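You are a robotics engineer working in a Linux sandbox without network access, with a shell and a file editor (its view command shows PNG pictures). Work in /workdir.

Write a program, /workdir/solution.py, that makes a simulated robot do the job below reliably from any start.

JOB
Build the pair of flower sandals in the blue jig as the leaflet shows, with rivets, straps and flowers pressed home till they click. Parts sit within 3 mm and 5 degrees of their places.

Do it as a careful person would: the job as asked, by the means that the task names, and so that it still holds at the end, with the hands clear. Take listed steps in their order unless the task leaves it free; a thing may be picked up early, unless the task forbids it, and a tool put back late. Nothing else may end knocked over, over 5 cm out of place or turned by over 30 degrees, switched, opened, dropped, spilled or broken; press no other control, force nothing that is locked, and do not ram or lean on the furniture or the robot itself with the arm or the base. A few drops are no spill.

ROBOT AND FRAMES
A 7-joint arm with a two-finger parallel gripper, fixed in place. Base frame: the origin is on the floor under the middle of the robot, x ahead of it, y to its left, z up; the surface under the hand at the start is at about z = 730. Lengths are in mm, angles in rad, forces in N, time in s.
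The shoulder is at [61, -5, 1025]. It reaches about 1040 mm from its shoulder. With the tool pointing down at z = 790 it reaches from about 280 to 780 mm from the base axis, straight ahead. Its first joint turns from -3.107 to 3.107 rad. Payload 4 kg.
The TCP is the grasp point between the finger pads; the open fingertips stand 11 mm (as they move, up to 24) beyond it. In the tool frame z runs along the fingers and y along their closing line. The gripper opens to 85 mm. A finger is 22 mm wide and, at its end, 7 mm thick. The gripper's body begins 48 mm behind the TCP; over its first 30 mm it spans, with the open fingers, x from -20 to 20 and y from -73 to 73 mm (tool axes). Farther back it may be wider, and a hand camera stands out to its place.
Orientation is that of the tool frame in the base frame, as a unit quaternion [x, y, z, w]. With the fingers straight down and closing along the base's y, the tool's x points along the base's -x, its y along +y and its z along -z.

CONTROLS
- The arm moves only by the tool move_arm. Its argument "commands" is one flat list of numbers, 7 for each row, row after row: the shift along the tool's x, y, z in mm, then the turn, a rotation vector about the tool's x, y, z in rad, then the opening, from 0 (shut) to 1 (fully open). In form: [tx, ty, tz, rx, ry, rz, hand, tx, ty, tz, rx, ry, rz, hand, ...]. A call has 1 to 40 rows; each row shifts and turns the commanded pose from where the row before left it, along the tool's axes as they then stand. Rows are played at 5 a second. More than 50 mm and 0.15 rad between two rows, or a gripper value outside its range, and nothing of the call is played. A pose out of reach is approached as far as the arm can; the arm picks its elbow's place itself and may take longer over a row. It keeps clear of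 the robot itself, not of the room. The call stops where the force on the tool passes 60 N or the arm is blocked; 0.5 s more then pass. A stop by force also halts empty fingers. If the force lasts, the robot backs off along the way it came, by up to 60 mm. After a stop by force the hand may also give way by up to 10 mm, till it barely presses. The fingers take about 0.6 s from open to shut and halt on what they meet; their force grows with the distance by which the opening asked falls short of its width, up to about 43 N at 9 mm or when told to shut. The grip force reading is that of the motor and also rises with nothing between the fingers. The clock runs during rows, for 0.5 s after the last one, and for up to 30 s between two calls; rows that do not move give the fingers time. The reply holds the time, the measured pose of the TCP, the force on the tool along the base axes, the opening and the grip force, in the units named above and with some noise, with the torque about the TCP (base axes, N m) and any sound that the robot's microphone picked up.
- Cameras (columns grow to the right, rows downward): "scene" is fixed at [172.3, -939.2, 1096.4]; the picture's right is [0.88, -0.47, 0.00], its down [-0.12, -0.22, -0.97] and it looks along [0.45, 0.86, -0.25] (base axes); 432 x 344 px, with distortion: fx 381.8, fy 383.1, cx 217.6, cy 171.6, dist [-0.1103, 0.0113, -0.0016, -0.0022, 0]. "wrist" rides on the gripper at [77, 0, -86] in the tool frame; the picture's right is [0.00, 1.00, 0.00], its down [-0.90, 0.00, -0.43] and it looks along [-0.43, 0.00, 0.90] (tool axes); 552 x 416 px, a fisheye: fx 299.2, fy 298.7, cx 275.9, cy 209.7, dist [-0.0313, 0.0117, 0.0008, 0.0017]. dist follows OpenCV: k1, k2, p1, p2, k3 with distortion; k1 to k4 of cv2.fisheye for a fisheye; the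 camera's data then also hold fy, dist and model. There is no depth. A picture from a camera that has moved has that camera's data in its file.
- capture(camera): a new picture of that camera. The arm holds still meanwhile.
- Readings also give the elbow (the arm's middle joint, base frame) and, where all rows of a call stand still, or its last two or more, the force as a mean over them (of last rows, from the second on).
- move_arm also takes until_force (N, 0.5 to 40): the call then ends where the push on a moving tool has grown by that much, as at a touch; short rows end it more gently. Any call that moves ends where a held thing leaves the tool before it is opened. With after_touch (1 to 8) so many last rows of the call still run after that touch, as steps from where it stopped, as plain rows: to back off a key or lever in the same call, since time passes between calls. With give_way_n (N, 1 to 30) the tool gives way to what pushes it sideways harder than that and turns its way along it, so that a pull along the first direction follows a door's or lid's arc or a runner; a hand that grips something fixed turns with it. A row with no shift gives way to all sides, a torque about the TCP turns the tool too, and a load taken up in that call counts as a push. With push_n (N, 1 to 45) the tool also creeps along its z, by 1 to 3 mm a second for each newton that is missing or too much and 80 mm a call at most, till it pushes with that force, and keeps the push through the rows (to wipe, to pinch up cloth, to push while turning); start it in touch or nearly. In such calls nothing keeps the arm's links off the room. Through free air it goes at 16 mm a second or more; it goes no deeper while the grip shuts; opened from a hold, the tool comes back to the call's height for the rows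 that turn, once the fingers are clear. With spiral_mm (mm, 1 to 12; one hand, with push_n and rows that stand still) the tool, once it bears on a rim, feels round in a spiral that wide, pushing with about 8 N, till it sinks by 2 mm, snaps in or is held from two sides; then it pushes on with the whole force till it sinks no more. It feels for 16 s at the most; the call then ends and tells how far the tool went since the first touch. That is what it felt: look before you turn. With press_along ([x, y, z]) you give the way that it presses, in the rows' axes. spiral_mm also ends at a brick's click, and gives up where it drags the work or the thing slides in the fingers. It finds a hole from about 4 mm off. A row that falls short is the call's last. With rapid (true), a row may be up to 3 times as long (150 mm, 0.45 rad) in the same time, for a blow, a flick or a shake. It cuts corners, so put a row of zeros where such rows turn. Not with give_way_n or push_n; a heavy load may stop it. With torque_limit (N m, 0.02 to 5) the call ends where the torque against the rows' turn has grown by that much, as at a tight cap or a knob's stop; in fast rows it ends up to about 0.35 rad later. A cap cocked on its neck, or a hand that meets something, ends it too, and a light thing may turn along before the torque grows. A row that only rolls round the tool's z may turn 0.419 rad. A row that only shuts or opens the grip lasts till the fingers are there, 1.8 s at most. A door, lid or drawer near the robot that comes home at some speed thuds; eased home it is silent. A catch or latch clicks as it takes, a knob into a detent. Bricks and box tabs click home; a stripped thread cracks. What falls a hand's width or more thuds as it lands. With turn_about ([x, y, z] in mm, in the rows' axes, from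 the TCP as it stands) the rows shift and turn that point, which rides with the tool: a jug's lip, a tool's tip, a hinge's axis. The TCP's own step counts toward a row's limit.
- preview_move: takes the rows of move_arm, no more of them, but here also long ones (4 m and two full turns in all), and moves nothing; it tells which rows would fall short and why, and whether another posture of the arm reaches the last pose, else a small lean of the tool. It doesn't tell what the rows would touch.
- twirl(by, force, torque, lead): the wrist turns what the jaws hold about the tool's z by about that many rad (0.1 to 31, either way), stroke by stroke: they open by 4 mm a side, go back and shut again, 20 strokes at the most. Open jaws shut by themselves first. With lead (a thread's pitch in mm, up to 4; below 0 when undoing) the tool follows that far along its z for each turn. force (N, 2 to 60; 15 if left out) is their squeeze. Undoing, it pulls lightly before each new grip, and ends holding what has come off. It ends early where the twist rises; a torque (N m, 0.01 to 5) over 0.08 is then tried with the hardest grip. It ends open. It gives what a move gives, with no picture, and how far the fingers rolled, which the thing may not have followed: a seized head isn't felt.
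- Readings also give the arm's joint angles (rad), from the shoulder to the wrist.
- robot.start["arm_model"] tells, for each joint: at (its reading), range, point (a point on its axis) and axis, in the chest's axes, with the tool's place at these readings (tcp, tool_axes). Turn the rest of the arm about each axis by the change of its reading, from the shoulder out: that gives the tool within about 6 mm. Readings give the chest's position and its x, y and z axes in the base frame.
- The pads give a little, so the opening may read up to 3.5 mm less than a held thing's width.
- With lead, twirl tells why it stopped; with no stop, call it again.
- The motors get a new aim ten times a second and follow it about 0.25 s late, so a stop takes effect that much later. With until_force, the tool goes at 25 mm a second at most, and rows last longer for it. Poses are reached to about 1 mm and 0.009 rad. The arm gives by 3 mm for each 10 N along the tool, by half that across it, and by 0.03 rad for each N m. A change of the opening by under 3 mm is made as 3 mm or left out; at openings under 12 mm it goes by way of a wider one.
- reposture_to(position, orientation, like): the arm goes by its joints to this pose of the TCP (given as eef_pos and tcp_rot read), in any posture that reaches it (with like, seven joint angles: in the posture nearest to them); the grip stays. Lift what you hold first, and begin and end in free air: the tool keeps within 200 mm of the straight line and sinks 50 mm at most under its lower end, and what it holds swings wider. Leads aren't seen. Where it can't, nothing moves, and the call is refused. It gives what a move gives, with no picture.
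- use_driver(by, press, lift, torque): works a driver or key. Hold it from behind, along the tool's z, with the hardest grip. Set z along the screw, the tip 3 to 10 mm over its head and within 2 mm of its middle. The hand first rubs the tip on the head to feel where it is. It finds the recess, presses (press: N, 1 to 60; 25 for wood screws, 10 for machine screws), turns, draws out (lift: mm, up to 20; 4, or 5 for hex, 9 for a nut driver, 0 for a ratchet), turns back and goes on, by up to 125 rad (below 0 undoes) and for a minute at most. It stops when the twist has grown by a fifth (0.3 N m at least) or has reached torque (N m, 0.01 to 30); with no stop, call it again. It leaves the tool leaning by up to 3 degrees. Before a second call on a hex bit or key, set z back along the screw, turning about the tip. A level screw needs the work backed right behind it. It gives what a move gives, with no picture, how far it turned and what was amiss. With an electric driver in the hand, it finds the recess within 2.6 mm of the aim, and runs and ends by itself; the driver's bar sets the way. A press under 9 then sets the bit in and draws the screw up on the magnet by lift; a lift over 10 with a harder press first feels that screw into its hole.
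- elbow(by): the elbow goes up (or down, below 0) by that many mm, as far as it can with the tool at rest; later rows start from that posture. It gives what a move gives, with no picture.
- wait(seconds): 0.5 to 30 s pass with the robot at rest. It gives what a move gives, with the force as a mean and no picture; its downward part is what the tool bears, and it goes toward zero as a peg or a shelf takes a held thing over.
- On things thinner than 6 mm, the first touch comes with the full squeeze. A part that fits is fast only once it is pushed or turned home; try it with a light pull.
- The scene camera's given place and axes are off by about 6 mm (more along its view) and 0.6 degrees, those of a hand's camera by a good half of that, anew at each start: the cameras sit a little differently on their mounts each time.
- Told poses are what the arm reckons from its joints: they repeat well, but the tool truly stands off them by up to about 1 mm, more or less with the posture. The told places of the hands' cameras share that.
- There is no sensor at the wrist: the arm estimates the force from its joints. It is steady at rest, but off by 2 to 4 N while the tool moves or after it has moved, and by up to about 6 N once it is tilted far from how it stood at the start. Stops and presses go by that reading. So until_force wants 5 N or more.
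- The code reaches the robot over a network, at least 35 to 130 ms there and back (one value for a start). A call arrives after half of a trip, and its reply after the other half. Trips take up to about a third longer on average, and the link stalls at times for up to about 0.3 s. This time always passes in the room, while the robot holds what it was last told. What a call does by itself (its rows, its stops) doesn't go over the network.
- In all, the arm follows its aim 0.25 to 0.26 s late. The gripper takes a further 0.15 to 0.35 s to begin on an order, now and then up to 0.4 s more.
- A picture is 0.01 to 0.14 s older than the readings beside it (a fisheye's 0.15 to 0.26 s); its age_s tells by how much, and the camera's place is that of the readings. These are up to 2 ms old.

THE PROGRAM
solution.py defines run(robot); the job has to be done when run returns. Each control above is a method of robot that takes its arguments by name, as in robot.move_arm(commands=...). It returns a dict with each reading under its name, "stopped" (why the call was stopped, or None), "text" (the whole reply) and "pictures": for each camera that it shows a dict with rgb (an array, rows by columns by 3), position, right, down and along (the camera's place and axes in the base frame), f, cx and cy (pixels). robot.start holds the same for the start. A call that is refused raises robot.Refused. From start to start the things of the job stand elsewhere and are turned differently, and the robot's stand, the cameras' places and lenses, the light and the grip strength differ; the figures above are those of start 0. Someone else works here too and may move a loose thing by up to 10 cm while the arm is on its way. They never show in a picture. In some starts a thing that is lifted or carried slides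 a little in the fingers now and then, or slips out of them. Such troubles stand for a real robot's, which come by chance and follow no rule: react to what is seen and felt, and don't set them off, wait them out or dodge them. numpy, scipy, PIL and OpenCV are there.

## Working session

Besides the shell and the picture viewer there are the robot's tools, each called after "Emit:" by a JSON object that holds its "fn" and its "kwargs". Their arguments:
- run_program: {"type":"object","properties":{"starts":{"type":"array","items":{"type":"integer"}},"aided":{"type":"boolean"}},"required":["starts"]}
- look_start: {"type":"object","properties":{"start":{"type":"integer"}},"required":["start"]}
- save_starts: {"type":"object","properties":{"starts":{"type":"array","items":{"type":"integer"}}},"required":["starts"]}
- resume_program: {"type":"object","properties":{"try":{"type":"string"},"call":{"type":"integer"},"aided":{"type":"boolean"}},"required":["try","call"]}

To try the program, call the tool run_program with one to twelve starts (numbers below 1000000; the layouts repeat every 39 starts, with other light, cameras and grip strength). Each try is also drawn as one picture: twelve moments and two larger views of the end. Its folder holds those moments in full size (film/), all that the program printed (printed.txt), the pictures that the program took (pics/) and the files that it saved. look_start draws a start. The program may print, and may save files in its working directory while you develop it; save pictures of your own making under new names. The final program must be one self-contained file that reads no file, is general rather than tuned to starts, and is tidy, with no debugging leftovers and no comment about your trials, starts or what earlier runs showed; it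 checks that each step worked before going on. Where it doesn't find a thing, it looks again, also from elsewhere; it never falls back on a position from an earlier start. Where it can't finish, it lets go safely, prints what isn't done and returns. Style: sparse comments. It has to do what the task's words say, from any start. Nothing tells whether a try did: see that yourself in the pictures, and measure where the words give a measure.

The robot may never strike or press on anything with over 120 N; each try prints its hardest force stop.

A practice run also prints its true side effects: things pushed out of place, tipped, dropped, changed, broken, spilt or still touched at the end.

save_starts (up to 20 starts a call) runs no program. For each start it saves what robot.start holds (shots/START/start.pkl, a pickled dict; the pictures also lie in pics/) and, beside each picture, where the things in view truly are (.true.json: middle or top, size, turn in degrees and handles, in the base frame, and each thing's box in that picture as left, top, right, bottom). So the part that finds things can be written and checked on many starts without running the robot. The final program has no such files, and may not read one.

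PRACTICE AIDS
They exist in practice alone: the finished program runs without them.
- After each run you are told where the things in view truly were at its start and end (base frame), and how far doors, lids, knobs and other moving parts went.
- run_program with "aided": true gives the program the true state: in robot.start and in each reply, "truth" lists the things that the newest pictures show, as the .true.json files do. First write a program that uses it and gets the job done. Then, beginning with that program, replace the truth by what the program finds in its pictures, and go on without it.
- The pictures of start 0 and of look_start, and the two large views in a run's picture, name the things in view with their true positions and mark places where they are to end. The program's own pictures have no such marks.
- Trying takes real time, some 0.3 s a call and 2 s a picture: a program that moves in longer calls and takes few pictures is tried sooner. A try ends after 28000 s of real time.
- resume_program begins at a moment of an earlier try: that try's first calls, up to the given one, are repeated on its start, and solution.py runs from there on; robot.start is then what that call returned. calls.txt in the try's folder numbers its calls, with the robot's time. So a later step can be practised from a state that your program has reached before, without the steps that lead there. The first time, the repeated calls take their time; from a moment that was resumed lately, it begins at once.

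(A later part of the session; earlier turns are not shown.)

```bash
cd /workdir && ls && cat build.py dev.py && wc -l src/*.py
```

```text
build.py
crops.py
dev.py
fit1.pkl
fit2.pkl
geo.py
kin.py
lib0.py
lib1.py
o1.py
ov.py
pics
runs
shapes.py
shots
solution.py
src
start0
t1.py
t2.py
t3.py
t4.py
t5.py
tab.py
v
vw.py
x0.py
x1.py
import sys,glob
s=''.join(open(f).read() for f in sorted(glob.glob('/workdir/src/*.py')))
for f in sys.argv[1:]: s+='\n'+open(f).read()
open('/workdir/solution.py','w').write(s.rstrip()+'\n')
import glob,pickle,sys,os,json,time
def srcs(upto='z'):
    return [f for f in sorted(glob.glob('/workdir/src/*.py')) if os.path.basename(f)[0]<=upto]
for f in srcs(os.environ.get('UPTO','z')): exec(compile(open(f).read(),f,'exec'))
def start_of(s): return pickle.load(open(f'/workdir/shots/{s}/start.pkl','rb'))
def pkl_view(f,lens,opening=85.3):
    d=pickle.load(open(f,'rb')); return View(d['pictures']['wrist'],lens,d.get('opening',opening))
def grid(ims,nc,out):
    ims=list(ims)
    while len(ims)%nc: ims.append(ims[0]*0)
    cv2.imwrite(out,np.vstack([np.hstack(ims[i:i+nc]) for i in range(0,len(ims),nc)]))
def crop(v,ctr,half,n=380,pts=(),text=''):
    c=v.project(np.array(ctr,float)); D=np.linalg.norm(ctr-v.camera[:3,3]); h=half/D*v.focal[0]; k=n/2/h
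    M=np.array([[-k,0,n/2+k*c[0]],[0,-k,n/2+k*c[1]]])
    im=cv2.warpAffine(np.clip(v.rgb,0,255).astype(np.uint8)[...,::-1],M,(n,n),flags=cv2.INTER_CUBIC)
    for uv,col in pts:
        for q in np.asarray(uv).reshape(-1,2)@M[:,:2].T+M[:,2]:
            if np.abs(q).max()<3000: cv2.circle(im,(int(q[0]*16),int(q[1]*16)),16,col,-1,cv2.LINE_AA,4)
    cv2.putText(im,text,(4,16),0,.5,(0,255,255),1)
    return im
def outline(v,mesh,T):
    i,_,_=mesh.edges_from(apply(inv(T),v.camera[:3,3])); uv=v.project(apply(T,mesh.P[i])); return uv[v.shows(uv)]
np.set_printoptions(precision=2,suppress=True,linewidth=170)
   87 src/a_geom.py
  108 src/b_mesh.py
   86 src/c_view.py
   88 src/d_fit.py
   88 src/e_parts.py
  156 src/f_arm.py
  613 total
```

```bash
cd /workdir && cat src/a_geom.py src/b_mesh.py src/c_view.py src/d_fit.py
```

```text
"""Builds the pair of flower sandals in the jig, guided by the hand camera."""
import itertools

import cv2
import numpy as np
from scipy import ndimage
from scipy.interpolate import CubicSpline
from scipy.spatial.transform import Rotation

EX, EY, EZ = np.eye(3)


# ---------------------------------------------------------------- poses

def unit(v):
    v = np.asarray(v, float)
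    return v / np.maximum(np.linalg.norm(v, axis=-1, keepdims=True), 1e-12)


def cross(a, b):
    return a[..., [1, 2, 0]] * b[..., [2, 0, 1]] - a[..., [2, 0, 1]] * b[..., [1, 2, 0]]


def rotation(w):
    angle = np.sqrt(np.dot(w, w))
    if angle < 1e-12:
        return np.eye(3)
    x, y, z = np.asarray(w) / angle
    K = np.array([[0, -z, y], [z, 0, -x], [-y, x, 0]])
    return np.eye(3) + np.sin(angle) * K + (1 - np.cos(angle)) * K @ K


def rotvec(R):
    return Rotation.from_matrix(R).as_rotvec()


def pose(p=(0, 0, 0), R=None):
    T = np.eye(4)
    T[:3, 3] = p
    if R is not None:
        T[:3, :3] = R
    return T


def shift(x=0.0, y=0.0, z=0.0):
    return pose((x, y, z))


def turn(axis, degrees):
    return pose(R=rotation(np.radians(degrees) * np.asarray(axis, float)))


def inv(T):
    return pose(-T[:3, :3].T @ T[:3, 3], T[:3, :3].T)


def apply(T, P):
    return np.asarray(P, float) @ T[:3, :3].T + T[:3, 3]


def nudge(T, d):
    """T shifted by d[:3] and turned about its own origin by d[3:], in outer axes."""
    return pose(T[:3, 3] + d[:3], rotation(d[3:]) @ T[:3, :3])


def gap(A, B):
    """The nudge that takes A to B."""
    return np.r_[B[:3, 3] - A[:3, 3], rotvec(B[:3, :3] @ A[:3, :3].T)]


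def apart(A, B):
    d = gap(A, B)
    return np.linalg.norm(d[:3]), np.degrees(np.linalg.norm(d[3:]))


def heading(v):
    return np.degrees(np.arctan2(v[1], v[0]))


def tilt(T):
    return np.degrees(np.arccos(np.clip(T[2, 2], -1, 1)))


def bearing(degrees):
    return np.array([np.cos(np.radians(degrees)), np.sin(np.radians(degrees)), 0.0])


# ---------------------------------------------------------------- meshes

class Mesh:
    """Triangles, with points along the edges that can show in a picture."""

    def __init__(self, solids, spacing=2.0, marks=()):
        verts, tris, edges, count = [], [], [], 0
        for rings, caps in solids:
            rings = np.asarray(rings, float)
            n, m = rings.shape[:2]
            index = count + np.arange(n * m).reshape(n, m)
            verts += [rings.reshape(-1, 3), rings[[0, -1]].mean(1)]
            count += n * m + 2
            faces = [(index[i, j], index[i, (j + 1) % m], index[i + 1, (j + 1) % m], index[i + 1, j])
                     for i in range(n - 1) for j in range(m)]
            if caps:
                faces += [(index[0, (j + 1) % m], index[0, j], count - 2) for j in range(m)]
                faces += [(index[-1, j], index[-1, (j + 1) % m], count - 1) for j in range(m)]
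            V = np.vstack(verts)
            sides = {}
            for f in faces:
                normal = unit(cross(V[f[2]] - V[f[0]], V[f[-1]] - V[f[1]]) if len(f) == 4
                              else cross(V[f[1]] - V[f[0]], V[f[2]] - V[f[0]]))
                tris += [(f[0], f[k], f[k + 1]) for k in range(1, len(f) - 1)]
                for a, b in zip(f, f[1:] + f[:1]):
                    sides.setdefault((min(a, b), max(a, b)), []).append((a, b, normal))
            edges += [(*s[0], s[1][2]) for s in sides.values() if len(s) == 2 and s[0][2] @ s[1][2] < 0.9999]
        for loop in marks:
            loop = np.asarray(loop, float)
            verts.append(loop)
            for j in range(len(loop)):
                a, b = (j + 1) % len(loop), j
                edges.append((count + a, count + b, EZ, unit(cross(loop[b] - loop[a], -EZ))))
            count += len(loop)
        self.V, self.tris = np.vstack(verts), np.array(tris)
        a, b, n1, n2 = (np.array(c) for c in zip(*edges))
        length = np.linalg.norm(self.V[b] - self.V[a], axis=1)
        reps = np.maximum(1, np.round(length / spacing)).astype(int)
        pick = np.repeat(np.arange(len(a)), reps)
        self.a, self.b, self.n1, self.n2 = a[pick], b[pick], n1[pick], n2[pick]
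        self.along = np.concatenate([(np.arange(r) + 0.5) / r for r in reps])[:, None]
        self.weight = np.minimum(1, (length / reps)[pick] / spacing)
        self.sharp = np.sum(self.n1 * self.n2, 1) < 0.5
        self.P = self.V[self.a] * (1 - self.along) + self.V[self.b] * self.along
        self.tangent = unit(self.V[self.b] - self.V[self.a])
        self.centre = (self.V.min(0) + self.V.max(0)) / 2
        self.radius = np.linalg.norm(self.V - self.centre, axis=1).max()

    def hides(self, eye, P, slack=0.6):
        """Which of the points lie behind the mesh as seen from eye, all in its own frame."""
        A, B, C = (self.V[self.tris[:, k]] - eye for k in range(3))
        N = cross(B - A, C - A)
        depth = np.sum(N * A, 1)
        front = depth < 0
        A, B, C, N, depth = A[front], B[front], C[front], N[front], depth[front]
        D = P - eye
        D = (D * (1 - slack / np.linalg.norm(D, axis=1, keepdims=True))).T
        inside = (cross(A, B) @ D <= 0) & (cross(B, C) @ D <= 0) & (cross(C, A) @ D <= 0)
        return np.any(inside & (N @ D < depth[:, None]), 0)

    def edges_from(self, eye):
        """Indices of the edge points seen from eye, and for each whether its first face shows."""
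        D = unit(eye - self.P)
        f1, f2 = np.sum(D * self.n1, 1), np.sum(D * self.n2, 1)
        index = np.flatnonzero((f1 * f2 < 0) | (self.sharp & (f1 + f2 > 0)))
        index = index[~self.hides(eye, self.P[index])]
        return index, f1[index], f2[index]


def ring(xy, z):
    return np.c_[xy, np.full(len(xy), z)]


def circle(radius, at=(0, 0), n=20):
    t = np.arange(n) * 2 * np.pi / n
    return np.c_[np.cos(t), np.sin(t)] * radius + at


def rectangle(x, y, length, width):
    return np.array([[1, -1], [1, 1], [-1, 1], [-1, -1]]) * (length / 2, width / 2) + (x, y)


def prism(xy, z0, z1):
    return [ring(xy, z0), ring(xy, z1)], True


def lathe(profile, at=(0, 0), n=20):
    return [ring(circle(r, at, n), z) for r, z in profile], True


def smooth(points, n, closed=True):
    points = np.asarray(points, float)
    if closed:
        points = np.vstack([points, points[:1]])
    s = np.r_[0, np.cumsum(np.linalg.norm(np.diff(points, axis=0), axis=1))]
    curve = CubicSpline(s, points, bc_type='periodic' if closed else 'natural')
    return curve(np.linspace(0, s[-1], n, endpoint=not closed))


def normals(xy, closed=True):
    t = unit(np.roll(xy, -1, 0) - np.roll(xy, 1, 0) if closed else np.gradient(xy, axis=0))
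    return np.c_[t[:, 1], -t[:, 0]]


def mirrored(xy, side):
    return xy if side > 0 else (xy * (1, -1))[::-1]


# ---------------------------------------------------------------- pictures

class View:
    """A picture of the hand camera, with the tool's pose at that moment."""

    def __init__(self, picture, lens, opening):
        self.lens = lens
        self.focal = np.array([picture['f'], picture['fy']])
        self.centre = np.array([picture['cx'], picture['cy']])
        self.dist = np.asarray(picture['dist'], float)
        self.tool = lens.told(picture) @ inv(lens.mount)
        self.opening = opening
        self.rgb = cv2.GaussianBlur(np.asarray(picture['rgb'], np.float32), (0, 0), 0.6)
        self.size = np.array(self.rgb.shape[1::-1])
        self.free = self._free_of_hand()

    @property
    def camera(self):
        return self.tool @ self.lens.mount @ self.lens.error

    def _pixels(self, C):
        r = np.hypot(C[..., 0], C[..., 1]) + 1e-9
        t = np.arctan2(r, C[..., 2])
        k, t2 = self.dist, t * t
        scale = t * (1 + t2 * (k[0] + t2 * (k[1] + t2 * (k[2] + t2 * k[3])))) / r
        return C[..., :2] * scale[..., None] * self.focal + self.centre

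    def project(self, P):
        return self._pixels(apply(inv(self.camera), P))

    def _free_of_hand(self):
        free = np.zeros(self.size[::-1], np.uint8)
        cv2.circle(free, tuple(int(c) for c in self.centre), int(1.02 * self.focal[0]), 1, -1)
        to_camera = inv(self.lens.mount @ self.lens.error)
        for box in hand_outline(self.opening):
            corners = self._pixels(apply(to_camera, box))
            cv2.fillConvexPoly(free, cv2.convexHull(np.round(corners).astype(np.int32)), 0)
        return cv2.erode(free, np.ones((5, 5), np.uint8), borderValue=0)

    def shows(self, uv):
        u, v = np.moveaxis(np.clip(np.round(uv), 0, self.size - 1).astype(int), -1, 0)
        return self.free[v, u] > 0

    def sample(self, uv):
        flat = uv.reshape(-1, 2).astype(np.float32)
        n = len(flat)
        flat = np.vstack([flat, np.zeros((-n % 512 + 512, 2), np.float32)]).reshape(-1, 512, 2)
        out = cv2.remap(self.rgb, flat, None, cv2.INTER_LINEAR, borderMode=cv2.BORDER_REPLICATE)
        return out.reshape(-1, 3)[:n].reshape(*uv.shape[:-1], 3)


class Lens:
    """Where the hand camera sits on the tool: as told, and the error found by calibration."""

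    def __init__(self, start):
        tool = pose(start['eef_pos'], Rotation.from_quat(start['tcp_rot']).as_matrix())
        self.mount = inv(tool) @ self.told(start['pictures']['wrist'])
        self.error = np.eye(4)

    @staticmethod
    def told(picture):
        axes = np.array([picture['right'], picture['down'], picture['along']], float).T
        return pose(picture['position'], Rotation.from_matrix(axes).as_matrix())


def box_points(x, y, z, n=4):
    return np.array(list(itertools.product(*(np.linspace(*r, n) for r in (x, y, z)))))


def fingertip(opening):
    """How far the fingertips stand beyond the TCP."""
    return np.interp(opening, [0, 8.4, 21.3, 42.1, 64, 85.3], [24, 24, 23.4, 21.2, 17.2, 11])


def hand_outline(opening):
    h, tip = opening / 2, fingertip(opening)
    boxes = [box_points((-38, 38), (-38, 38), (-75, -58), 7)]
    for s in (1, -1):
        boxes += [box_points((-11, 11), (s * h, s * (h + 7.5)), (tip - 38, tip)),
                  box_points((-8, 8), (s * (h + 6), s * (h + 14)), (tip - 38, tip - 7)),
                  box_points((-14, 14), (s * (h + 4), s * (h + 30)), (tip - 56, tip - 30)),
                  np.vstack([box_points((-20, 20), (s * h, s * (h + 33)), (tip - 50, tip - 36)),
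                             box_points((-20, 20), (s * 5, s * (h / 2 + 56)), (-68, -58))])]
    return boxes


# ---------------------------------------------------------------- fitting edges

class Sight:
    """The edge points of a posed mesh that one view shows."""

    def __init__(self, view, mesh, T, screens=()):
        eye = view.camera[:3, 3]
        index, f1, f2 = mesh.edges_from(apply(inv(T), eye))
        P = apply(T, mesh.P[index])
        keep = view.shows(view.project(P))
        self.share = mesh.weight[index][keep].sum() / max(mesh.weight[index].sum(), 1e-6)
        for other, U in screens:
            keep &= ~other.hides(apply(inv(U), eye), apply(inv(U), P))
        self.view, self.mesh, self.index = view, mesh, index[keep]
        up1, up2 = mesh.n1[index] @ T[2, :3], mesh.n2[index] @ T[2, :3]
        lit1, lit2 = np.where(f1 > 0.1, np.maximum(up1, 0), 0), np.where(f2 > 0.1, np.maximum(up2, 0), 0)
        self.lit = (lit1 - lit2)[keep]
        self.rim = np.where(f1 * f2 < 0, np.sign(f1), 0)[keep]
        ray = unit(apply(inv(T), eye) - mesh.P[self.index])
        self.weight = mesh.weight[self.index] * np.linalg.norm(cross(ray, mesh.tangent[self.index]), axis=1)

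    def lay(self, T):
        """Places, pixels, pixel normals (away from the first face) and their gradients."""
        P = apply(T, self.mesh.P[self.index])
        uv = self.view.project(P[None] + 0.1 * np.vstack([np.zeros(3), np.eye(3)])[:, None])
        J = (uv[1:] - uv[0]) / 0.1
        t = unit(np.einsum('knc,nk->nc', J, self.mesh.tangent[self.index] @ T[:3, :3].T))
        n = np.c_[-t[:, 1], t[:, 0]]
        return P, uv[0], n, np.einsum('knc,nc->nk', J, n)

    def profile(self, uv, n, reach):
        """Edge strength (0 to 1) and raw slope across each point, every half pixel."""
        steps = np.arange(-2 * reach - 2, 2 * reach + 3) / 2
        spots = uv[:, None] + steps[None, :, None] * n[:, None]
        side = 0.8 * np.c_[n[:, 1], -n[:, 0]][:, None]
        colour = (self.view.sample(spots + side) + self.view.sample(spots - side)) / 2
        change = colour[:, 4:] - colour[:, :-4]
        slope = np.linalg.norm(change, axis=2)
        level = np.linalg.norm(colour[:, 4:] + colour[:, :-4], axis=2) / 2
        contrast = slope / (0.1 * np.minimum(level, 220) + 7)
        wrong_way = (change[..., 0] + change[..., 2]) * np.where(np.abs(self.lit) > 0.45, self.lit, 0)[:, None] > 0
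        strength = contrast ** 2 / (1 + contrast ** 2) * np.where(wrong_way, 0.3, 1)
        return strength * self.view.shows(spots[:, 2:-2]), slope, steps[2:-2]

    def measure(self, T, sigma):
        P, uv, n, grad = self.lay(T)
        strength, slope, steps = self.profile(uv, n, int(np.ceil(2.5 * sigma + 1)))
        a, b, c = slope[:, :-2], slope[:, 1:-1], slope[:, 2:]
        offset = steps[1:-1] + 0.25 * np.clip((a - c) / np.minimum(a - 2 * b + c, -1e-6), -1, 1)
        merit = strength[:, 1:-1] * ((b >= a) & (b > c)) * np.exp(-0.5 * (offset / sigma) ** 2)
        best = merit.argmax(1)
        rows = np.arange(len(best))
        return P, grad, offset[rows, best], merit[rows, best]


def edge_score(sights, T, sigma=1.2):
    """How much of the expected outline is there, from 0 to 1."""
    sights = [s for s in sights if len(s.index)]
    found = sum(s.measure(T, sigma)[3] @ s.weight for s in sights)
    return found / (sum(s.weight.sum() for s in sights) + 1e-6)


def fit(mesh, T, views, spread, sigmas=(4, 3, 2, 1.5, 1.2, 1), prior=None, screens=(), riding=False):
    """Refines the pose T against the views; spread is how far it may be from the prior (mm, rad).

    A riding pose is in the tool's frame. Returns the pose and its edge score."""
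    prior = T if prior is None else prior
    stiff = np.diag(1 / np.asarray(spread, float) ** 2) if np.ndim(spread) == 1 else np.linalg.inv(spread)
    frames = [v.tool if riding else np.eye(4) for v in views]
    sights = []
    for k, sigma in enumerate(sigmas):
        if k % 2 == 0:
            sights = [(Sight(v, mesh, F @ T, screens), F) for v, F in zip(views, frames)]
            sights = [(s, F) for s, F in sights if len(s.index) > 3]
        for _ in range(2):
            H, g = stiff.copy(), stiff @ gap(T, prior)
            for sight, F in sights:
                P, grad, offset, merit = sight.measure(F @ T, sigma)
                grad, P = grad @ F[:3, :3], apply(inv(F), P)
                J = np.c_[grad, cross(P - T[:3, 3], grad)]
                w = merit * sight.weight / sigma ** 2
                H += J.T @ (J * w[:, None])
                g += J.T @ (w * offset)
            T = nudge(T, np.linalg.solve(H, g))
    total = sum(s.weight.sum() for s, _ in sights)
    return T, sum(edge_score([s], F @ T) * s.weight.sum() for s, F in sights) / (total + 1e-6)
```

```bash
cd /workdir && cat src/e_parts.py src/f_arm.py x0.py x1.py
```

```text
# ---------------------------------------------------------------- the kit
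# Part frames: x toward the toe, y to the left, z up, origin underneath. Side is +1 left, -1 right.

SOLE = np.array([
    (-62.9, 0.8), (-59.9, -11.1), (-50.4, -19.0), (-38.6, -22.6), (-26.3, -23.3), (-14.0, -21.2), (-1.8, -21.2),
    (9.8, -25.8), (21.4, -29.7), (33.8, -30.6), (46.0, -29.0), (57.9, -25.5), (67.2, -17.6), (69.8, -5.4),
    (66.0, 6.2), (57.3, 15.1), (47.3, 22.3), (36.3, 27.8), (24.2, 30.2), (11.9, 28.7), (-0.2, 26.1),
    (-12.4, 24.6), (-24.8, 24.5), (-37.1, 23.1), (-48.9, 19.6), (-59.0, 12.4)])
RIM = np.array([
    (-65.6, 35.1), (-52.5, 24.8), (-36.2, 21.0), (-19.7, 19.1), (-3.0, 17.2), (13.6, 14.9), (30.2, 14.1),
    (46.8, 16.1), (62.0, 23.2), (68.8, 38.0), (64.9, 54.1), (52.9, 65.8), (38.7, 74.7), (22.8, 79.2),
    (6.1, 78.0), (-10.5, 75.8), (-27.1, 74.1), (-43.6, 71.5), (-59.1, 65.2), (-68.1, 51.6)])
POCKET = (-3.2, 46.8)
POST = 36.8
LAYER = 8.0
# x, y, half the distance between the two slots, their length
SLOTS = {'heel strap': (-32.9, 0.0, 17.2, 12.9), 'instep strap': (-3.0, 2.0, 17.2, 14.8),
         'toe strap': (30.9, -1.6, 22.9, 16.8)}
# The fixed things, from the middle of the jig's top.
BOARD_Z, BENCH_Z = -14.0, -23.0
BOARD = (-256, 120, 442)
BLOCK = (-141.5, 370)
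PEG = (-200.2, 55)


def sole_mesh(kind, side):
    solids, marks = [prism(mirrored(smooth(SOLE, 64), side), 0, LAYER)], []
    for x, top in ((-POST, 32), (POST, 28)):
        if kind == 'outsole':
            solids.append(lathe([(4, LAYER), (4, top - 1.5), (3, top)], (x, 0), 12))
        else:
            marks.append(ring(circle(4.45, (x, 0), 12), LAYER))
    if kind == 'footbed':
        marks += [ring(rectangle(x, side * y + s * half, length, 4), LAYER)
                  for x, y, half, length in SLOTS.values() for s in (1, -1)]
    return Mesh(solids, 2.5, marks)


def jig_mesh():
    solids = [prism(rectangle(0, 0, 173.7, 193.1), BOARD_Z, 0)]
    for side in (1, -1):
        inner = mirrored(smooth(RIM, 56), side)
        outer = inner + 2.7 * normals(inner)
        solids.append(([ring(outer, 0), ring(outer, 4.3), ring(inner, 4.3), ring(inner, 0)], False))
    return Mesh(solids, 3.0)


def band(path, low, high, order):
    n = 1.68 * normals(path, False)
    corners = [np.c_[path + s * n, edge] for s, edge in ((-1, low), (-1, high), (1, high), (1, low))]
    return np.stack(corners, 1)[..., order], True


def tabs(half, width, height):
    return [([ring(rectangle(0, s * half, width - 1.4, 2.4), 0), ring(rectangle(0, s * half, width, 3.36), 1.5),
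              ring(rectangle(0, s * half, width, 3.36), height)], True) for s in (1, -1)]


def arch_mesh(profile, tab, widths, extra=()):
    profile = np.array(profile)
    path = smooth(np.vstack([profile, profile[-2::-1] * (-1, 1)]), 23, False)
    width = np.interp(path[:, 1], (8, path[:, 1].max()), widths)
    return Mesh([band(path, -width / 2, width / 2, [2, 0, 1]), *tabs(profile[0, 0], tab, 8), *extra])


def heel_mesh():
    profile = np.array([(6, 17.25), (-1, 17.25), (-7.9, 17.0), (-14.9, 15.2), (-21.9, 10.0), (-25.7, 0)])
    path = smooth(np.vstack([profile, profile[-2::-1] * (1, -1)]), 21, False)
    return Mesh([band(path, np.full(21, 26.0), np.full(21, 39.5), [0, 1, 2]), *tabs(17.25, 11.6, 26)])


def flower_mesh():
    star = circle(1, n=24) * np.tile([13.8, 11.7, 9.9, 11.7], 6)[:, None]
    return Mesh([prism(star, 3.5, 9.3), lathe([(4.7, 9.3), (4.2, 10.8), (2, 12)], n=12)], 1.5)


JIG = jig_mesh()
MESHES = {(kind, side): sole_mesh(kind, side) for kind in ('outsole', 'midsole', 'footbed') for side in (1, -1)}
MESHES.update({(kind, 0): mesh for kind, mesh in {
    'cushion': Mesh([prism(circle(14.5, n=28), 0, 4)], 2.5, [ring(circle(4.6, n=12), 4)]),
    'rivet': Mesh([lathe([(7.8, 0), (7.8, 6.2), (5, 7.4), (2, 8)])]),
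    'heel strap': heel_mesh(),
    'instep strap': arch_mesh([(17.25, 8), (17.1, 15), (16, 26), (12.8, 36.9), (7.3, 43.3), (0, 44.6)], 14.1, (13.5, 16.3)),
    'toe strap': arch_mesh([(22.9, 8), (22.5, 14), (20.3, 21.9), (15.2, 28.1), (7.9, 31), (0, 31.7)], 15.8, (15, 19),
                           [lathe([(2, 33.4), (2, 37.5)], n=8)]),
    'flower': flower_mesh()}.items()})


# ---------------------------------------------------------------- the arm

class Kinematics:
    def __init__(self, start):
        model = start['arm_model']
        chest = pose(start['chest position'], np.array(start['chest axes'], float).T)
        self.at, self.limits = np.array(model['at']), np.array(model['range'])
        self.points = apply(chest, model['point'])
        self.axes = unit(np.array(model['axis']) @ chest[:3, :3].T)
        self.tool = chest @ pose(model['tcp'], Rotation.from_matrix(np.array(model['tool_axes']).T).as_matrix())
        self.upright, points, _ = self.forward(np.zeros(7))
        self.shoulder = np.r_[points[0, :2], points[1, 2]]
        self.upper, self.fore = points[3, 2] - points[1, 2], points[5, 2] - points[3, 2]
        self.hand = self.upright[2, 3] - points[5, 2]

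    def forward(self, q):
        R, t, points, axes = np.eye(3), np.zeros(3), [], []
        for point, axis, angle in zip(self.points, self.axes, q - self.at):
            points.append(R @ point + t)
            axes.append(R @ axis)
            R = R @ rotation(axis * angle)
            t = points[-1] - R @ point
        return pose(t, R) @ self.tool, np.array(points), np.array(axes)

    def follow(self, T, q, margin=0.08):
        """The joints near q that reach T, or None."""
        for _ in range(25):
            now, points, axes = self.forward(q)
            error = gap(now, T) / [300, 300, 300, 1, 1, 1]
            if np.linalg.norm(error) < 5e-4:
                return q
            J = np.vstack([cross(axes, now[:3, 3] - points).T / 300, axes.T])
            step = J.T @ np.linalg.solve(J @ J.T + 2e-4 * np.eye(6), error)
            q = np.clip(q + step * min(1, 0.4 / np.abs(step).max()), self.limits[:, 0] + margin, self.limits[:, 1] - margin)
        return None

    def wrist(self, T):
        return T[:3, 3] - self.hand * T[:3, 2]

    def solve(self, T):
        """An easy posture with the elbow up that reaches T, and its awkwardness; or None."""
        w = self.wrist(T) - self.shoulder
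        reach = np.linalg.norm(w)
        cosine = (reach ** 2 - self.upper ** 2 - self.fore ** 2) / (2 * self.upper * self.fore)
        if not -0.775 < cosine < 0.975:
            return None
        q4, best = np.arccos(cosine), None
        for q3 in (0, 0.35, -0.35, 0.7, -0.7, 1.1, -1.1):
            v = rotation(-q3 * EZ) @ (self.upper * EZ + self.fore * rotation(q4 * EY) @ EZ)
            q2 = np.arccos(np.clip(w[2] / np.hypot(v[0], v[2]), -1, 1)) - np.arctan2(v[0], v[2])
            q1 = np.radians(heading(w) - heading(rotation(q2 * EY) @ v))
            rest = (rotation(q1 * EZ) @ rotation(q2 * EY) @ rotation(-q3 * EZ) @ rotation(q4 * EY)).T
            rest = rest @ T[:3, :3] @ self.upright[:3, :3].T
            bend = np.arccos(np.clip(rest[2, 2], -1, 1))
            for s in (1, -1):
                q = np.array([q1, q2, q3, q4, -np.arctan2(s * rest[1, 2], s * rest[0, 2]), s * bend,
                              -np.arctan2(s * rest[2, 1], -s * rest[2, 0])])
                if abs(q[4]) > 1.9 or abs(q[5]) > 1.92 or abs(q[6]) > 2.85:
                    continue
                cost = (abs(q3) + 4 * max(0, 0.4 - bend) + 2 * max(0, abs(q[6]) - 2.5) + 0.5 * max(0, abs(q[4]) - 1.2)
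                        + 3 * max(0, 0.5 - q4) + 3 * max(0, q4 - 2.3))
                if best is None or cost < best[1]:
                    best = q, cost
        q = None if best is None else self.follow(T, best[0])
        return None if q is None else (q, best[1])


class Arm:
    OPEN = 85.3

    def __init__(self, robot):
        self.robot = robot
        self.kin = Kinematics(robot.start)
        self.lens = Lens(robot.start)
        self.reading = robot.start
        self.aim = self.tool
        self.asked = self.opening
        self.clicks = 0

    @property
    def tool(self):
        return pose(self.reading['eef_pos'], Rotation.from_quat(self.reading['tcp_rot']).as_matrix())

    @property
    def joints(self):
        return np.array(self.reading['joint angles'], float)

    @property
    def opening(self):
        return float(self.reading['gripper_width'])

    @property
    def force(self):
        return np.array(self.reading['force'], float)

    def _play(self, poses, **options):
        rows, before = [], self.aim
        for T in poses:
            step = inv(before) @ T
            rows += [*step[:3, 3], *rotvec(step[:3, :3]), float(np.clip(self.asked / self.OPEN, 0, 1))]
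            before = T
        self.reading = self.robot.move_arm(commands=[float(x) for x in rows], **options)
        text = self.reading['text']
        self.clicks += 'click' in text
        whole = not self.reading['stopped'] and 'out of reach' not in text
        self.aim = before if whole and 'push_n' not in options else self.tool
        return whole

    def run(self, targets, step=40.0, **options):
        """Straight lines through the targets. False if the arm stopped on the way."""
        poses, before = [], self.aim
        for T in targets:
            d = gap(before, T)
            n = int(np.ceil(max(np.linalg.norm(d[:3]) / step, np.linalg.norm(d[3:]) / 0.125, 1e-6)))
            poses += [nudge(before, d * (k + 1) / n) for k in range(n)]
            before = T
        return all(self._play(poses[k:k + 40], **options) for k in range(0, len(poses), 40))

    def rest(self, rows=2, **options):
        return self._play([self.aim] * rows, **options)

    def grip(self, opening):
        self.asked = opening
        self.rest(1)
        return self.opening

    def settle(self, T, within=0.35, tries=6):
        """Comes to T as closely as the joints' steps allow."""
        self.run([T], 15)
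        for k in range(tries):
            d = gap(self.tool, T)
            if np.hypot(d[0], d[1]) < within + 0.03 * k and abs(d[2]) < 0.6:
                break
            self.aim = nudge(self.aim, np.r_[-0.6 * d[:3], 0, 0, 0])
            self.run([T])

    def reposture(self, q):
        T = self.aim
        try:
            self.reading = self.robot.reposture_to(
                position=T[:3, 3].tolist(), orientation=Rotation.from_matrix(T[:3, :3]).as_quat().tolist(), like=q.tolist())
        except self.robot.Refused:
            return False
        self.aim = self.tool
        return not self.reading['stopped']

    def look(self):
        self.rest(1)
        return View(self.robot.capture(camera='wrist')['pictures']['wrist'], self.lens, self.opening)


def hand_pose(p, yaw, pitch=0.0):
    """The tool pointing down at p with its camera toward yaw; pitch raises the camera."""
    return shift(*p) @ turn(EZ, yaw) @ turn(EY, -pitch) @ turn(EX, 180)


import pickle
MOUNT=pose((76.8,1.2,-86.3),Rotation.from_matrix(np.array([[0,-.9024,-.431],[1,0,0],[0,-.431,.9024]])).as_matrix())
np.set_printoptions(precision=2,suppress=True,linewidth=170)
def setup(robot):
    a=Arm(robot); a.lens.mount=MOUNT; a.lens.error=pose((-3.5,-3.35,4.86),rotation(np.radians([-.09,-.1,-.01]))); return a
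def rep(a,tag):
    r=a.reading; extra=[l for l in r['text'].split('\n') if l.split(':')[0] not in ('time','eef_pos','tcp_rot','force','moment','gripper_width','gripper_force','joint angles','elbow','chest position','chest axes') and not l.startswith('joints allow')]
    print(tag,r['eef_pos'],'aim',a.aim[:3,3],'F',r['force'],'w',r['gripper_width'],r['gripper_force'],extra)
def jump(a,T,z=850):
    U=a.tool.copy(); U[2,3]=max(z,U[2,3]); a.run([U])
    V=T.copy(); V[2,3]=max(z,V[2,3]); q=a.kin.solve(V)[0]; q0=a.joints
    n=int(np.abs(q-q0).max()/.1)+1; W=[]
    for k in range(1,n):
        X=a.kin.forward(q0+(q-q0)*k/n)[0]; X[2,3]=U[2,3]+(V[2,3]-U[2,3])*k/n; W.append(X)
    ok=a.run(W+[V])
    if np.abs(a.joints-q).max()>.25 or not ok: print('posture',ok,a.joints-q); a.aim=V; a.reposture(q)
    a.run([T])
NV=[0]
def look(a):
    a.rest(1); d=a.robot.capture(camera='wrist'); d['opening']=a.opening; NV[0]+=1
    pickle.dump(d,open(f'v{NV[0]}.pkl','wb')); return View(d['pictures']['wrist'],a.lens,a.opening)
def show(tag,T,s=0): print('   ',tag,T[:3,3],'yaw %.2f tilt %.2f score %.2f'%(heading(T[:3,0]),tilt(T),s))
def run(robot):
    a=setup(robot)
    for w in (0,20,50,85):
        a.grip(w); jump(a,hand_pose((520,-60,739+32),0),780)
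        a.run([hand_pose((520,-60,739+4),0)],2,until_force=6); rep(a,f'touch {w}')
        a.rest(3); rep(a,'  rest')
        a.run([shift(z=10)@a.aim]); rep(a,'  up10')
    a.grip(0); a.run([hand_pose((520,-60,739+26),0)]); a.rest(10,push_n=10); rep(a,'push10'); a.rest(10,push_n=30); rep(a,'push30'); a.rest(3); rep(a,'rest');a.run([shift(z=20)@a.aim]); rep(a,'  up20')
    J=shift(570.5,55.4,753.2)
    for kind,T,side,zt,lay in (('outsole',shift(582.1,225.5,739.3),1,2.5,0),('midsole',shift(582,325.6,739.3),1,1.5,1),('footbed',shift(582,425.6,739.3),1,1.5,2)):
        m=MESHES[kind,side]; G=hand_pose((-12,1.5,zt+fingertip(48)),0)
        a.grip(70); jump(a,shift(z=35)@T@G,830); v=look(a); T,s=fit(m,T,[v],[2,2,.1,1e-3,1e-3,.03]); show(kind,T,s)
        a.run([shift(z=8)@T@G]); a.settle(T@G); a.grip(0); rep(a,'grip'); H=inv(a.tool)@T
        a.run([shift(z=60)@a.aim],15); rep(a,'lift')
        goal=J@shift(POCKET[0],side*POCKET[1],0) if lay==0 else base@shift(z=8*lay)
        jump(a,shift(z=36)@goal@inv(H),835); v=look(a)
        H2,s=fit(m,H,[v],[1,1,1,.02,.05,.05],riding=True); show('in hand',inv(H)@H2,s); H=H2
        top={0:6,1:25,2:17}[lay]
        a.settle(shift(z=top)@goal@inv(H)); rep(a,'hover'); print((goal@inv(H))[:3,3])
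        a.run([shift(z=-top-2)@a.aim],2,until_force=8); rep(a,'down'); look(a)
        a.grip(58); a.run([shift(z=45)@a.aim],15); a.grip(85); v=look(a)
        T,s=fit(m,goal,[v],[2,2,.3,1e-3,1e-3,.03]); show('placed',T,s)
        if lay==0: base=T
```

```bash
cd /workdir && cat runs/006_start1/printed.txt | cut -c1-260; ls runs/006_start1 runs/006_start1/pics runs/006_start1/film; cat vw.py tab.py; head -20 runs/006_start1/calls.txt | cut -c1-200
```

```text
posture True [-0.27  0.05 -0.42 -0.01  0.46  0.06 -0.41]
touch 0 [519.5, -59.8, 763.3] aim [519.5 -59.8 763.3] F [0.1, -0.3, -0.3] w 0.0 29.3 ["stopped in row 6: the force on the tool changed by as much as was asked; the commanded pose now lies on the row's line, as far along as the tool got"]
  rest [519.6, -59.9, 763.3] aim [519.5 -59.8 763.3] F [0.5, -0.3, -0.6] w 0.0 29.4 ['mean force: [0.35, -0.31, -0.57]']
  up10 [520.5, -59.7, 772.8] aim [519.5 -59.8 773.3] F [-0.4, -0.6, -1.3] w 0.0 29.2 []
touch 20 [520.5, -60.4, 771.6] aim [520.5 -60.4 771.6] F [-0.6, -0.6, 0.9] w 20.0 0.1 ["stopped in row 3: the force on the tool changed by as much as was asked; the commanded pose now lies on the row's line, as far along as the tool got"]
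  rest [520.5, -60.2, 771.6] aim [520.5 -60.4 771.6] F [-0.5, -0.2, 0.4] w 20.0 0.0 ['mean force: [-0.54, -0.38, 0.53]']
  up10 [520.4, -60.3, 781.2] aim [520.5 -60.4 781.6] F [0.0, 0.0, -0.6] w 20.0 0.1 []
touch 50 [520.1, -59.5, 773.8] aim [520.1 -59.5 773.8] F [0.0, -0.2, 1.2] w 50.0 0.4 ["stopped in row 3: the force on the tool changed by as much as was asked; the commanded pose now lies on the row's line, as far along as the tool got"]
  rest [520.2, -59.3, 774.1] aim [520.1 -59.5 773.8] F [0.6, 0.4, 0.8] w 50.0 0.4 ['mean force: [0.59, 0.33, 0.74]']
  up10 [520.7, -59.9, 783.9] aim [520.1 -59.5 783.8] F [-0.5, -0.5, -0.6] w 50.0 0.1 []
touch 85 [519.8, -59.5, 768.3] aim [519.8 -59.5 768.3] F [-0.6, -0.2, 0.0] w 85.3 0.4 ["stopped in row 5: the force on the tool changed by as much as was asked; the commanded pose now lies on the row's line, as far along as the tool got"]
  rest [519.9, -60.7, 768.5] aim [519.8 -59.5 768.3] F [-0.8, 0.4, -1.0] w 84.8 0.0 ['mean force: [-0.7, 0.29, -0.84]']
  up10 [519.9, -59.9, 778.0] aim [519.8 -59.5 778.3] F [-0.1, -1.1, -0.5] w 84.8 0.1 []
push10 [520.3, -60.7, 763.1] aim [520.3 -60.7 763.1] F [-3.3, -0.9, 10.7] w 0.0 32.4 ['mean force: [-2.89, -0.97, 9.66]']
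push30 [520.3, -60.7, 763.1] aim [520.3 -60.7 763.1] F [-8.4, -0.5, 28.9] w 0.0 29.6 ['mean force: [-8.29, -0.4, 28.2]']
rest [520.3, -60.7, 763.1] aim [520.3 -60.7 763.1] F [-8.4, -0.3, 29.0] w 0.0 30.0 ['mean force: [-8.45, -0.38, 28.89]']
  up20 [520.4, -61.2, 768.8] aim [520.3 -60.7 783.1] F [0.5, -0.7, -0.3] w 0.0 32.2 []
    outsole [582.13 225.71 739.39] yaw 0.12 tilt 0.01 score 0.86
grip [570.6, 227.4, 763.4] aim [570.13 227.18 762.01] F [-3.0, -0.7, 4.6] w 31.6 37.6 ['mean force: [-1.47, -1.11, 1.44]']
lift [570.7, 227.1, 822.0] aim [570.13 227.18 822.01] F [-0.5, 0.8, -0.4] w 31.6 37.4 []
    in hand [ 1.26 -0.76 -0.83] yaw -1.05 tilt 1.53 score 0.22
hover [555.3, 104.7, 784.1] aim [555.13 104.57 784.36] F [0.5, -0.3, -0.3] w 31.6 37.2 []
[555.13 104.57 778.36]
down [555.6, 104.7, 778.9] aim [555.13 104.57 776.36] F [-2.3, 1.0, 4.0] w 31.6 37.4 []
    placed [568.04 106.41 753.69] yaw -1.10 tilt 0.01 score 0.75
    midsole [582.25 325.67 739.32] yaw 0.11 tilt 0.00 score 0.80
grip [570.0, 326.7, 762.5] aim [570.24 327.15 760.94] F [-0.7, -0.5, 2.7] w 41.6 35.8 ['mean force: [-0.66, -0.47, 1.19]']
lift [569.9, 327.4, 821.0] aim [570.24 327.15 820.94] F [-0.5, -0.6, -1.0] w 41.6 36.1 []
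    in hand [-0.92  0.66 -0.35] yaw -0.15 tilt 0.28 score 0.31
hover [556.3, 106.7, 809.8] aim [556.62 107.02 810.16] F [0.3, -0.4, -1.7] w 41.6 35.7 []
[556.62 107.02 785.16]
down [557.2, 106.8, 800.4] aim [557.2 106.8 800.4] F [-0.5, -1.3, 0.5] w 48.3 39.6 ["stopped in row 9: the force on the tool changed by as much as was asked; the commanded pose now lies on the row's line, as far along as the tool got"]
    placed [566.45 106.06 761.77] yaw 0.05 tilt 0.02 score 0.30
    footbed [581.85 425.59 739.34] yaw 0.14 tilt 0.01 score 0.92
grip [569.4, 427.0, 761.2] aim [569.84 427.07 760.96] F [-0.4, -1.1, 0.2] w 48.3 39.6 ['mean force: [-0.37, -1.14, 0.31]']
lift [569.5, 426.2, 820.7] aim [569.84 427.07 820.96] F [-0.5, -1.2, -1.1] w 48.3 40.3 []
    in hand [ 0.89 -0.46  0.24] yaw -2.59 tilt 0.50 score 0.69
hover [554.8, 108.0, 807.7] aim [554.67 108.15 808.3 ] F [-0.4, 0.0, -0.7] w 48.3 40.0 []
[554.67 108.15 791.3 ]
down [554.5, 107.8, 791.0] aim [554.67 108.15 789.3 ] F [-1.2, -0.4, 4.0] w 48.3 40.0 []
    placed [567.78 106.15 769.62] yaw -1.16 tilt 0.01 score 0.75
runs/006_start1:
calls.txt
film
film.png
pics
printed.txt
solution.py
v1.pkl
v10.pkl
v11.pkl
v12.pkl
v2.pkl
v3.pkl
v4.pkl
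v5.pkl
v6.pkl
v7.pkl
v8.pkl
v9.pkl

runs/006_start1/film:
00_0s.png
01_14s.png
02_26s.png
03_44s.png
04_57s.png
05_69s.png
06_81s.png
07_91s.png
08_103s.png
09_121s.png
10_134s.png
11_143s.png

runs/006_start1/pics:
000_scene.json
000_scene.png
000_wrist.json
000_wrist.png
049_wrist.json
049_wrist.png
067_wrist.json
067_wrist.png
072_wrist.json
072_wrist.png
078_wrist.json
078_wrist.png
085_wrist.json
085_wrist.png
097_wrist.json
097_wrist.png
107_wrist.json
107_wrist.png
113_wrist.json
113_wrist.png
120_wrist.json
120_wrist.png
137_wrist.json
137_wrist.png
142_wrist.json
142_wrist.png
148_wrist.json
148_wrist.png
import sys,pickle,numpy as np,cv2
def load(f):
    if f.endswith('.pkl'):
        d=pickle.load(open(f,'rb')); return list(d['pictures'].values())[0]
    import json
    c=json.load(open(f[:-4]+'.json')); c={k:(np.array(v,float) if isinstance(v,list) else v) for k,v in c.items()}
    c['rgb']=cv2.imread(f)[...,::-1].copy(); return c
if __name__=='__main__':
    out=sys.argv[1]; sc=float(sys.argv[2]); nc=int(sys.argv[3]); ims=[]
    for f in sys.argv[4:]:
        im=load(f)['rgb'][::-1,::-1,::-1]
        ims.append(cv2.resize(im,None,fx=sc,fy=sc,interpolation=cv2.INTER_CUBIC))
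    while len(ims)%nc: ims.append(ims[0]*0)
    cv2.imwrite(out,np.vstack([np.hstack(ims[i:i+nc]) for i in range(0,len(ims),nc)]))
import json,sys,pickle
for s in sys.argv[1:]:
    d=pickle.load(open(f'shots/{s}/start.pkl','rb'))
    print('==',s,d['eef_pos'],d['tcp_rot'],d['pictures']['scene']['position'])
    seen={}
    for c in('wrist','scene'):
        for t in json.load(open(f'shots/{s}/pics/000_{c}.true.json'))['things']:
            seen[(t['name'],tuple(t.get('centre',t.get('top',[]))))]=t
    for k,t in sorted(seen.items()):
        print('  ',t['name'],t.get('centre'),t['size'],'yaw',t['yaw'],'tilt',t['tilt'],{a:b for a,b in t.items() if a not in('name','centre','size','yaw','tilt','box')})
1 1.6 s move_arm
2 2.4 s move_arm
3 8.2 s move_arm
4 10.3 s reposture_to
5 11.1 s move_arm
6 13.0 s move_arm
7 14.2 s move_arm
8 15.0 s move_arm
9 16.2 s move_arm
10 17.0 s move_arm
11 17.8 s move_arm
12 18.8 s move_arm
13 20.0 s move_arm
14 21.2 s move_arm
15 22.0 s move_arm
16 23.4 s move_arm
17 24.2 s move_arm
18 25.0 s move_arm
19 25.8 s move_arm
20 27.0 s move_arm
```

View /workdir/start0/pics/000_scene.png

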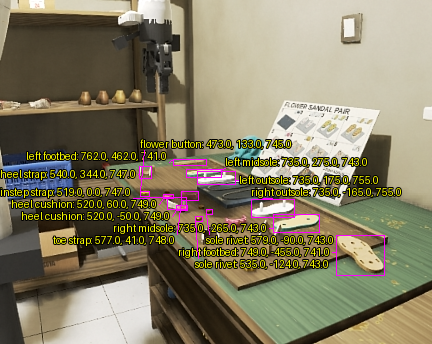

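View /workdir/start0/pics/000_wrist.png

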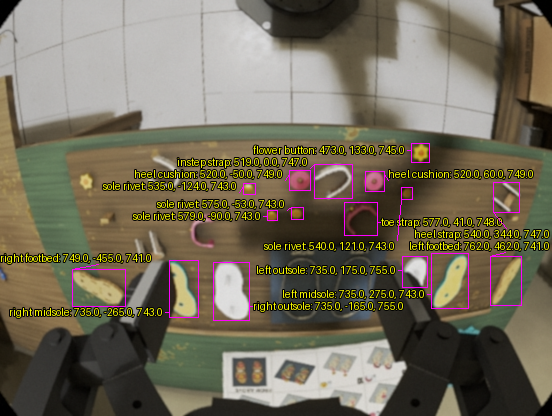

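```bash
cd /workdir && python3 vw.py v/a.png 1 3 runs/006_start1/v{2,3,4,6,7,8,10,11,12}.pkl
```

```text
(no output)
```

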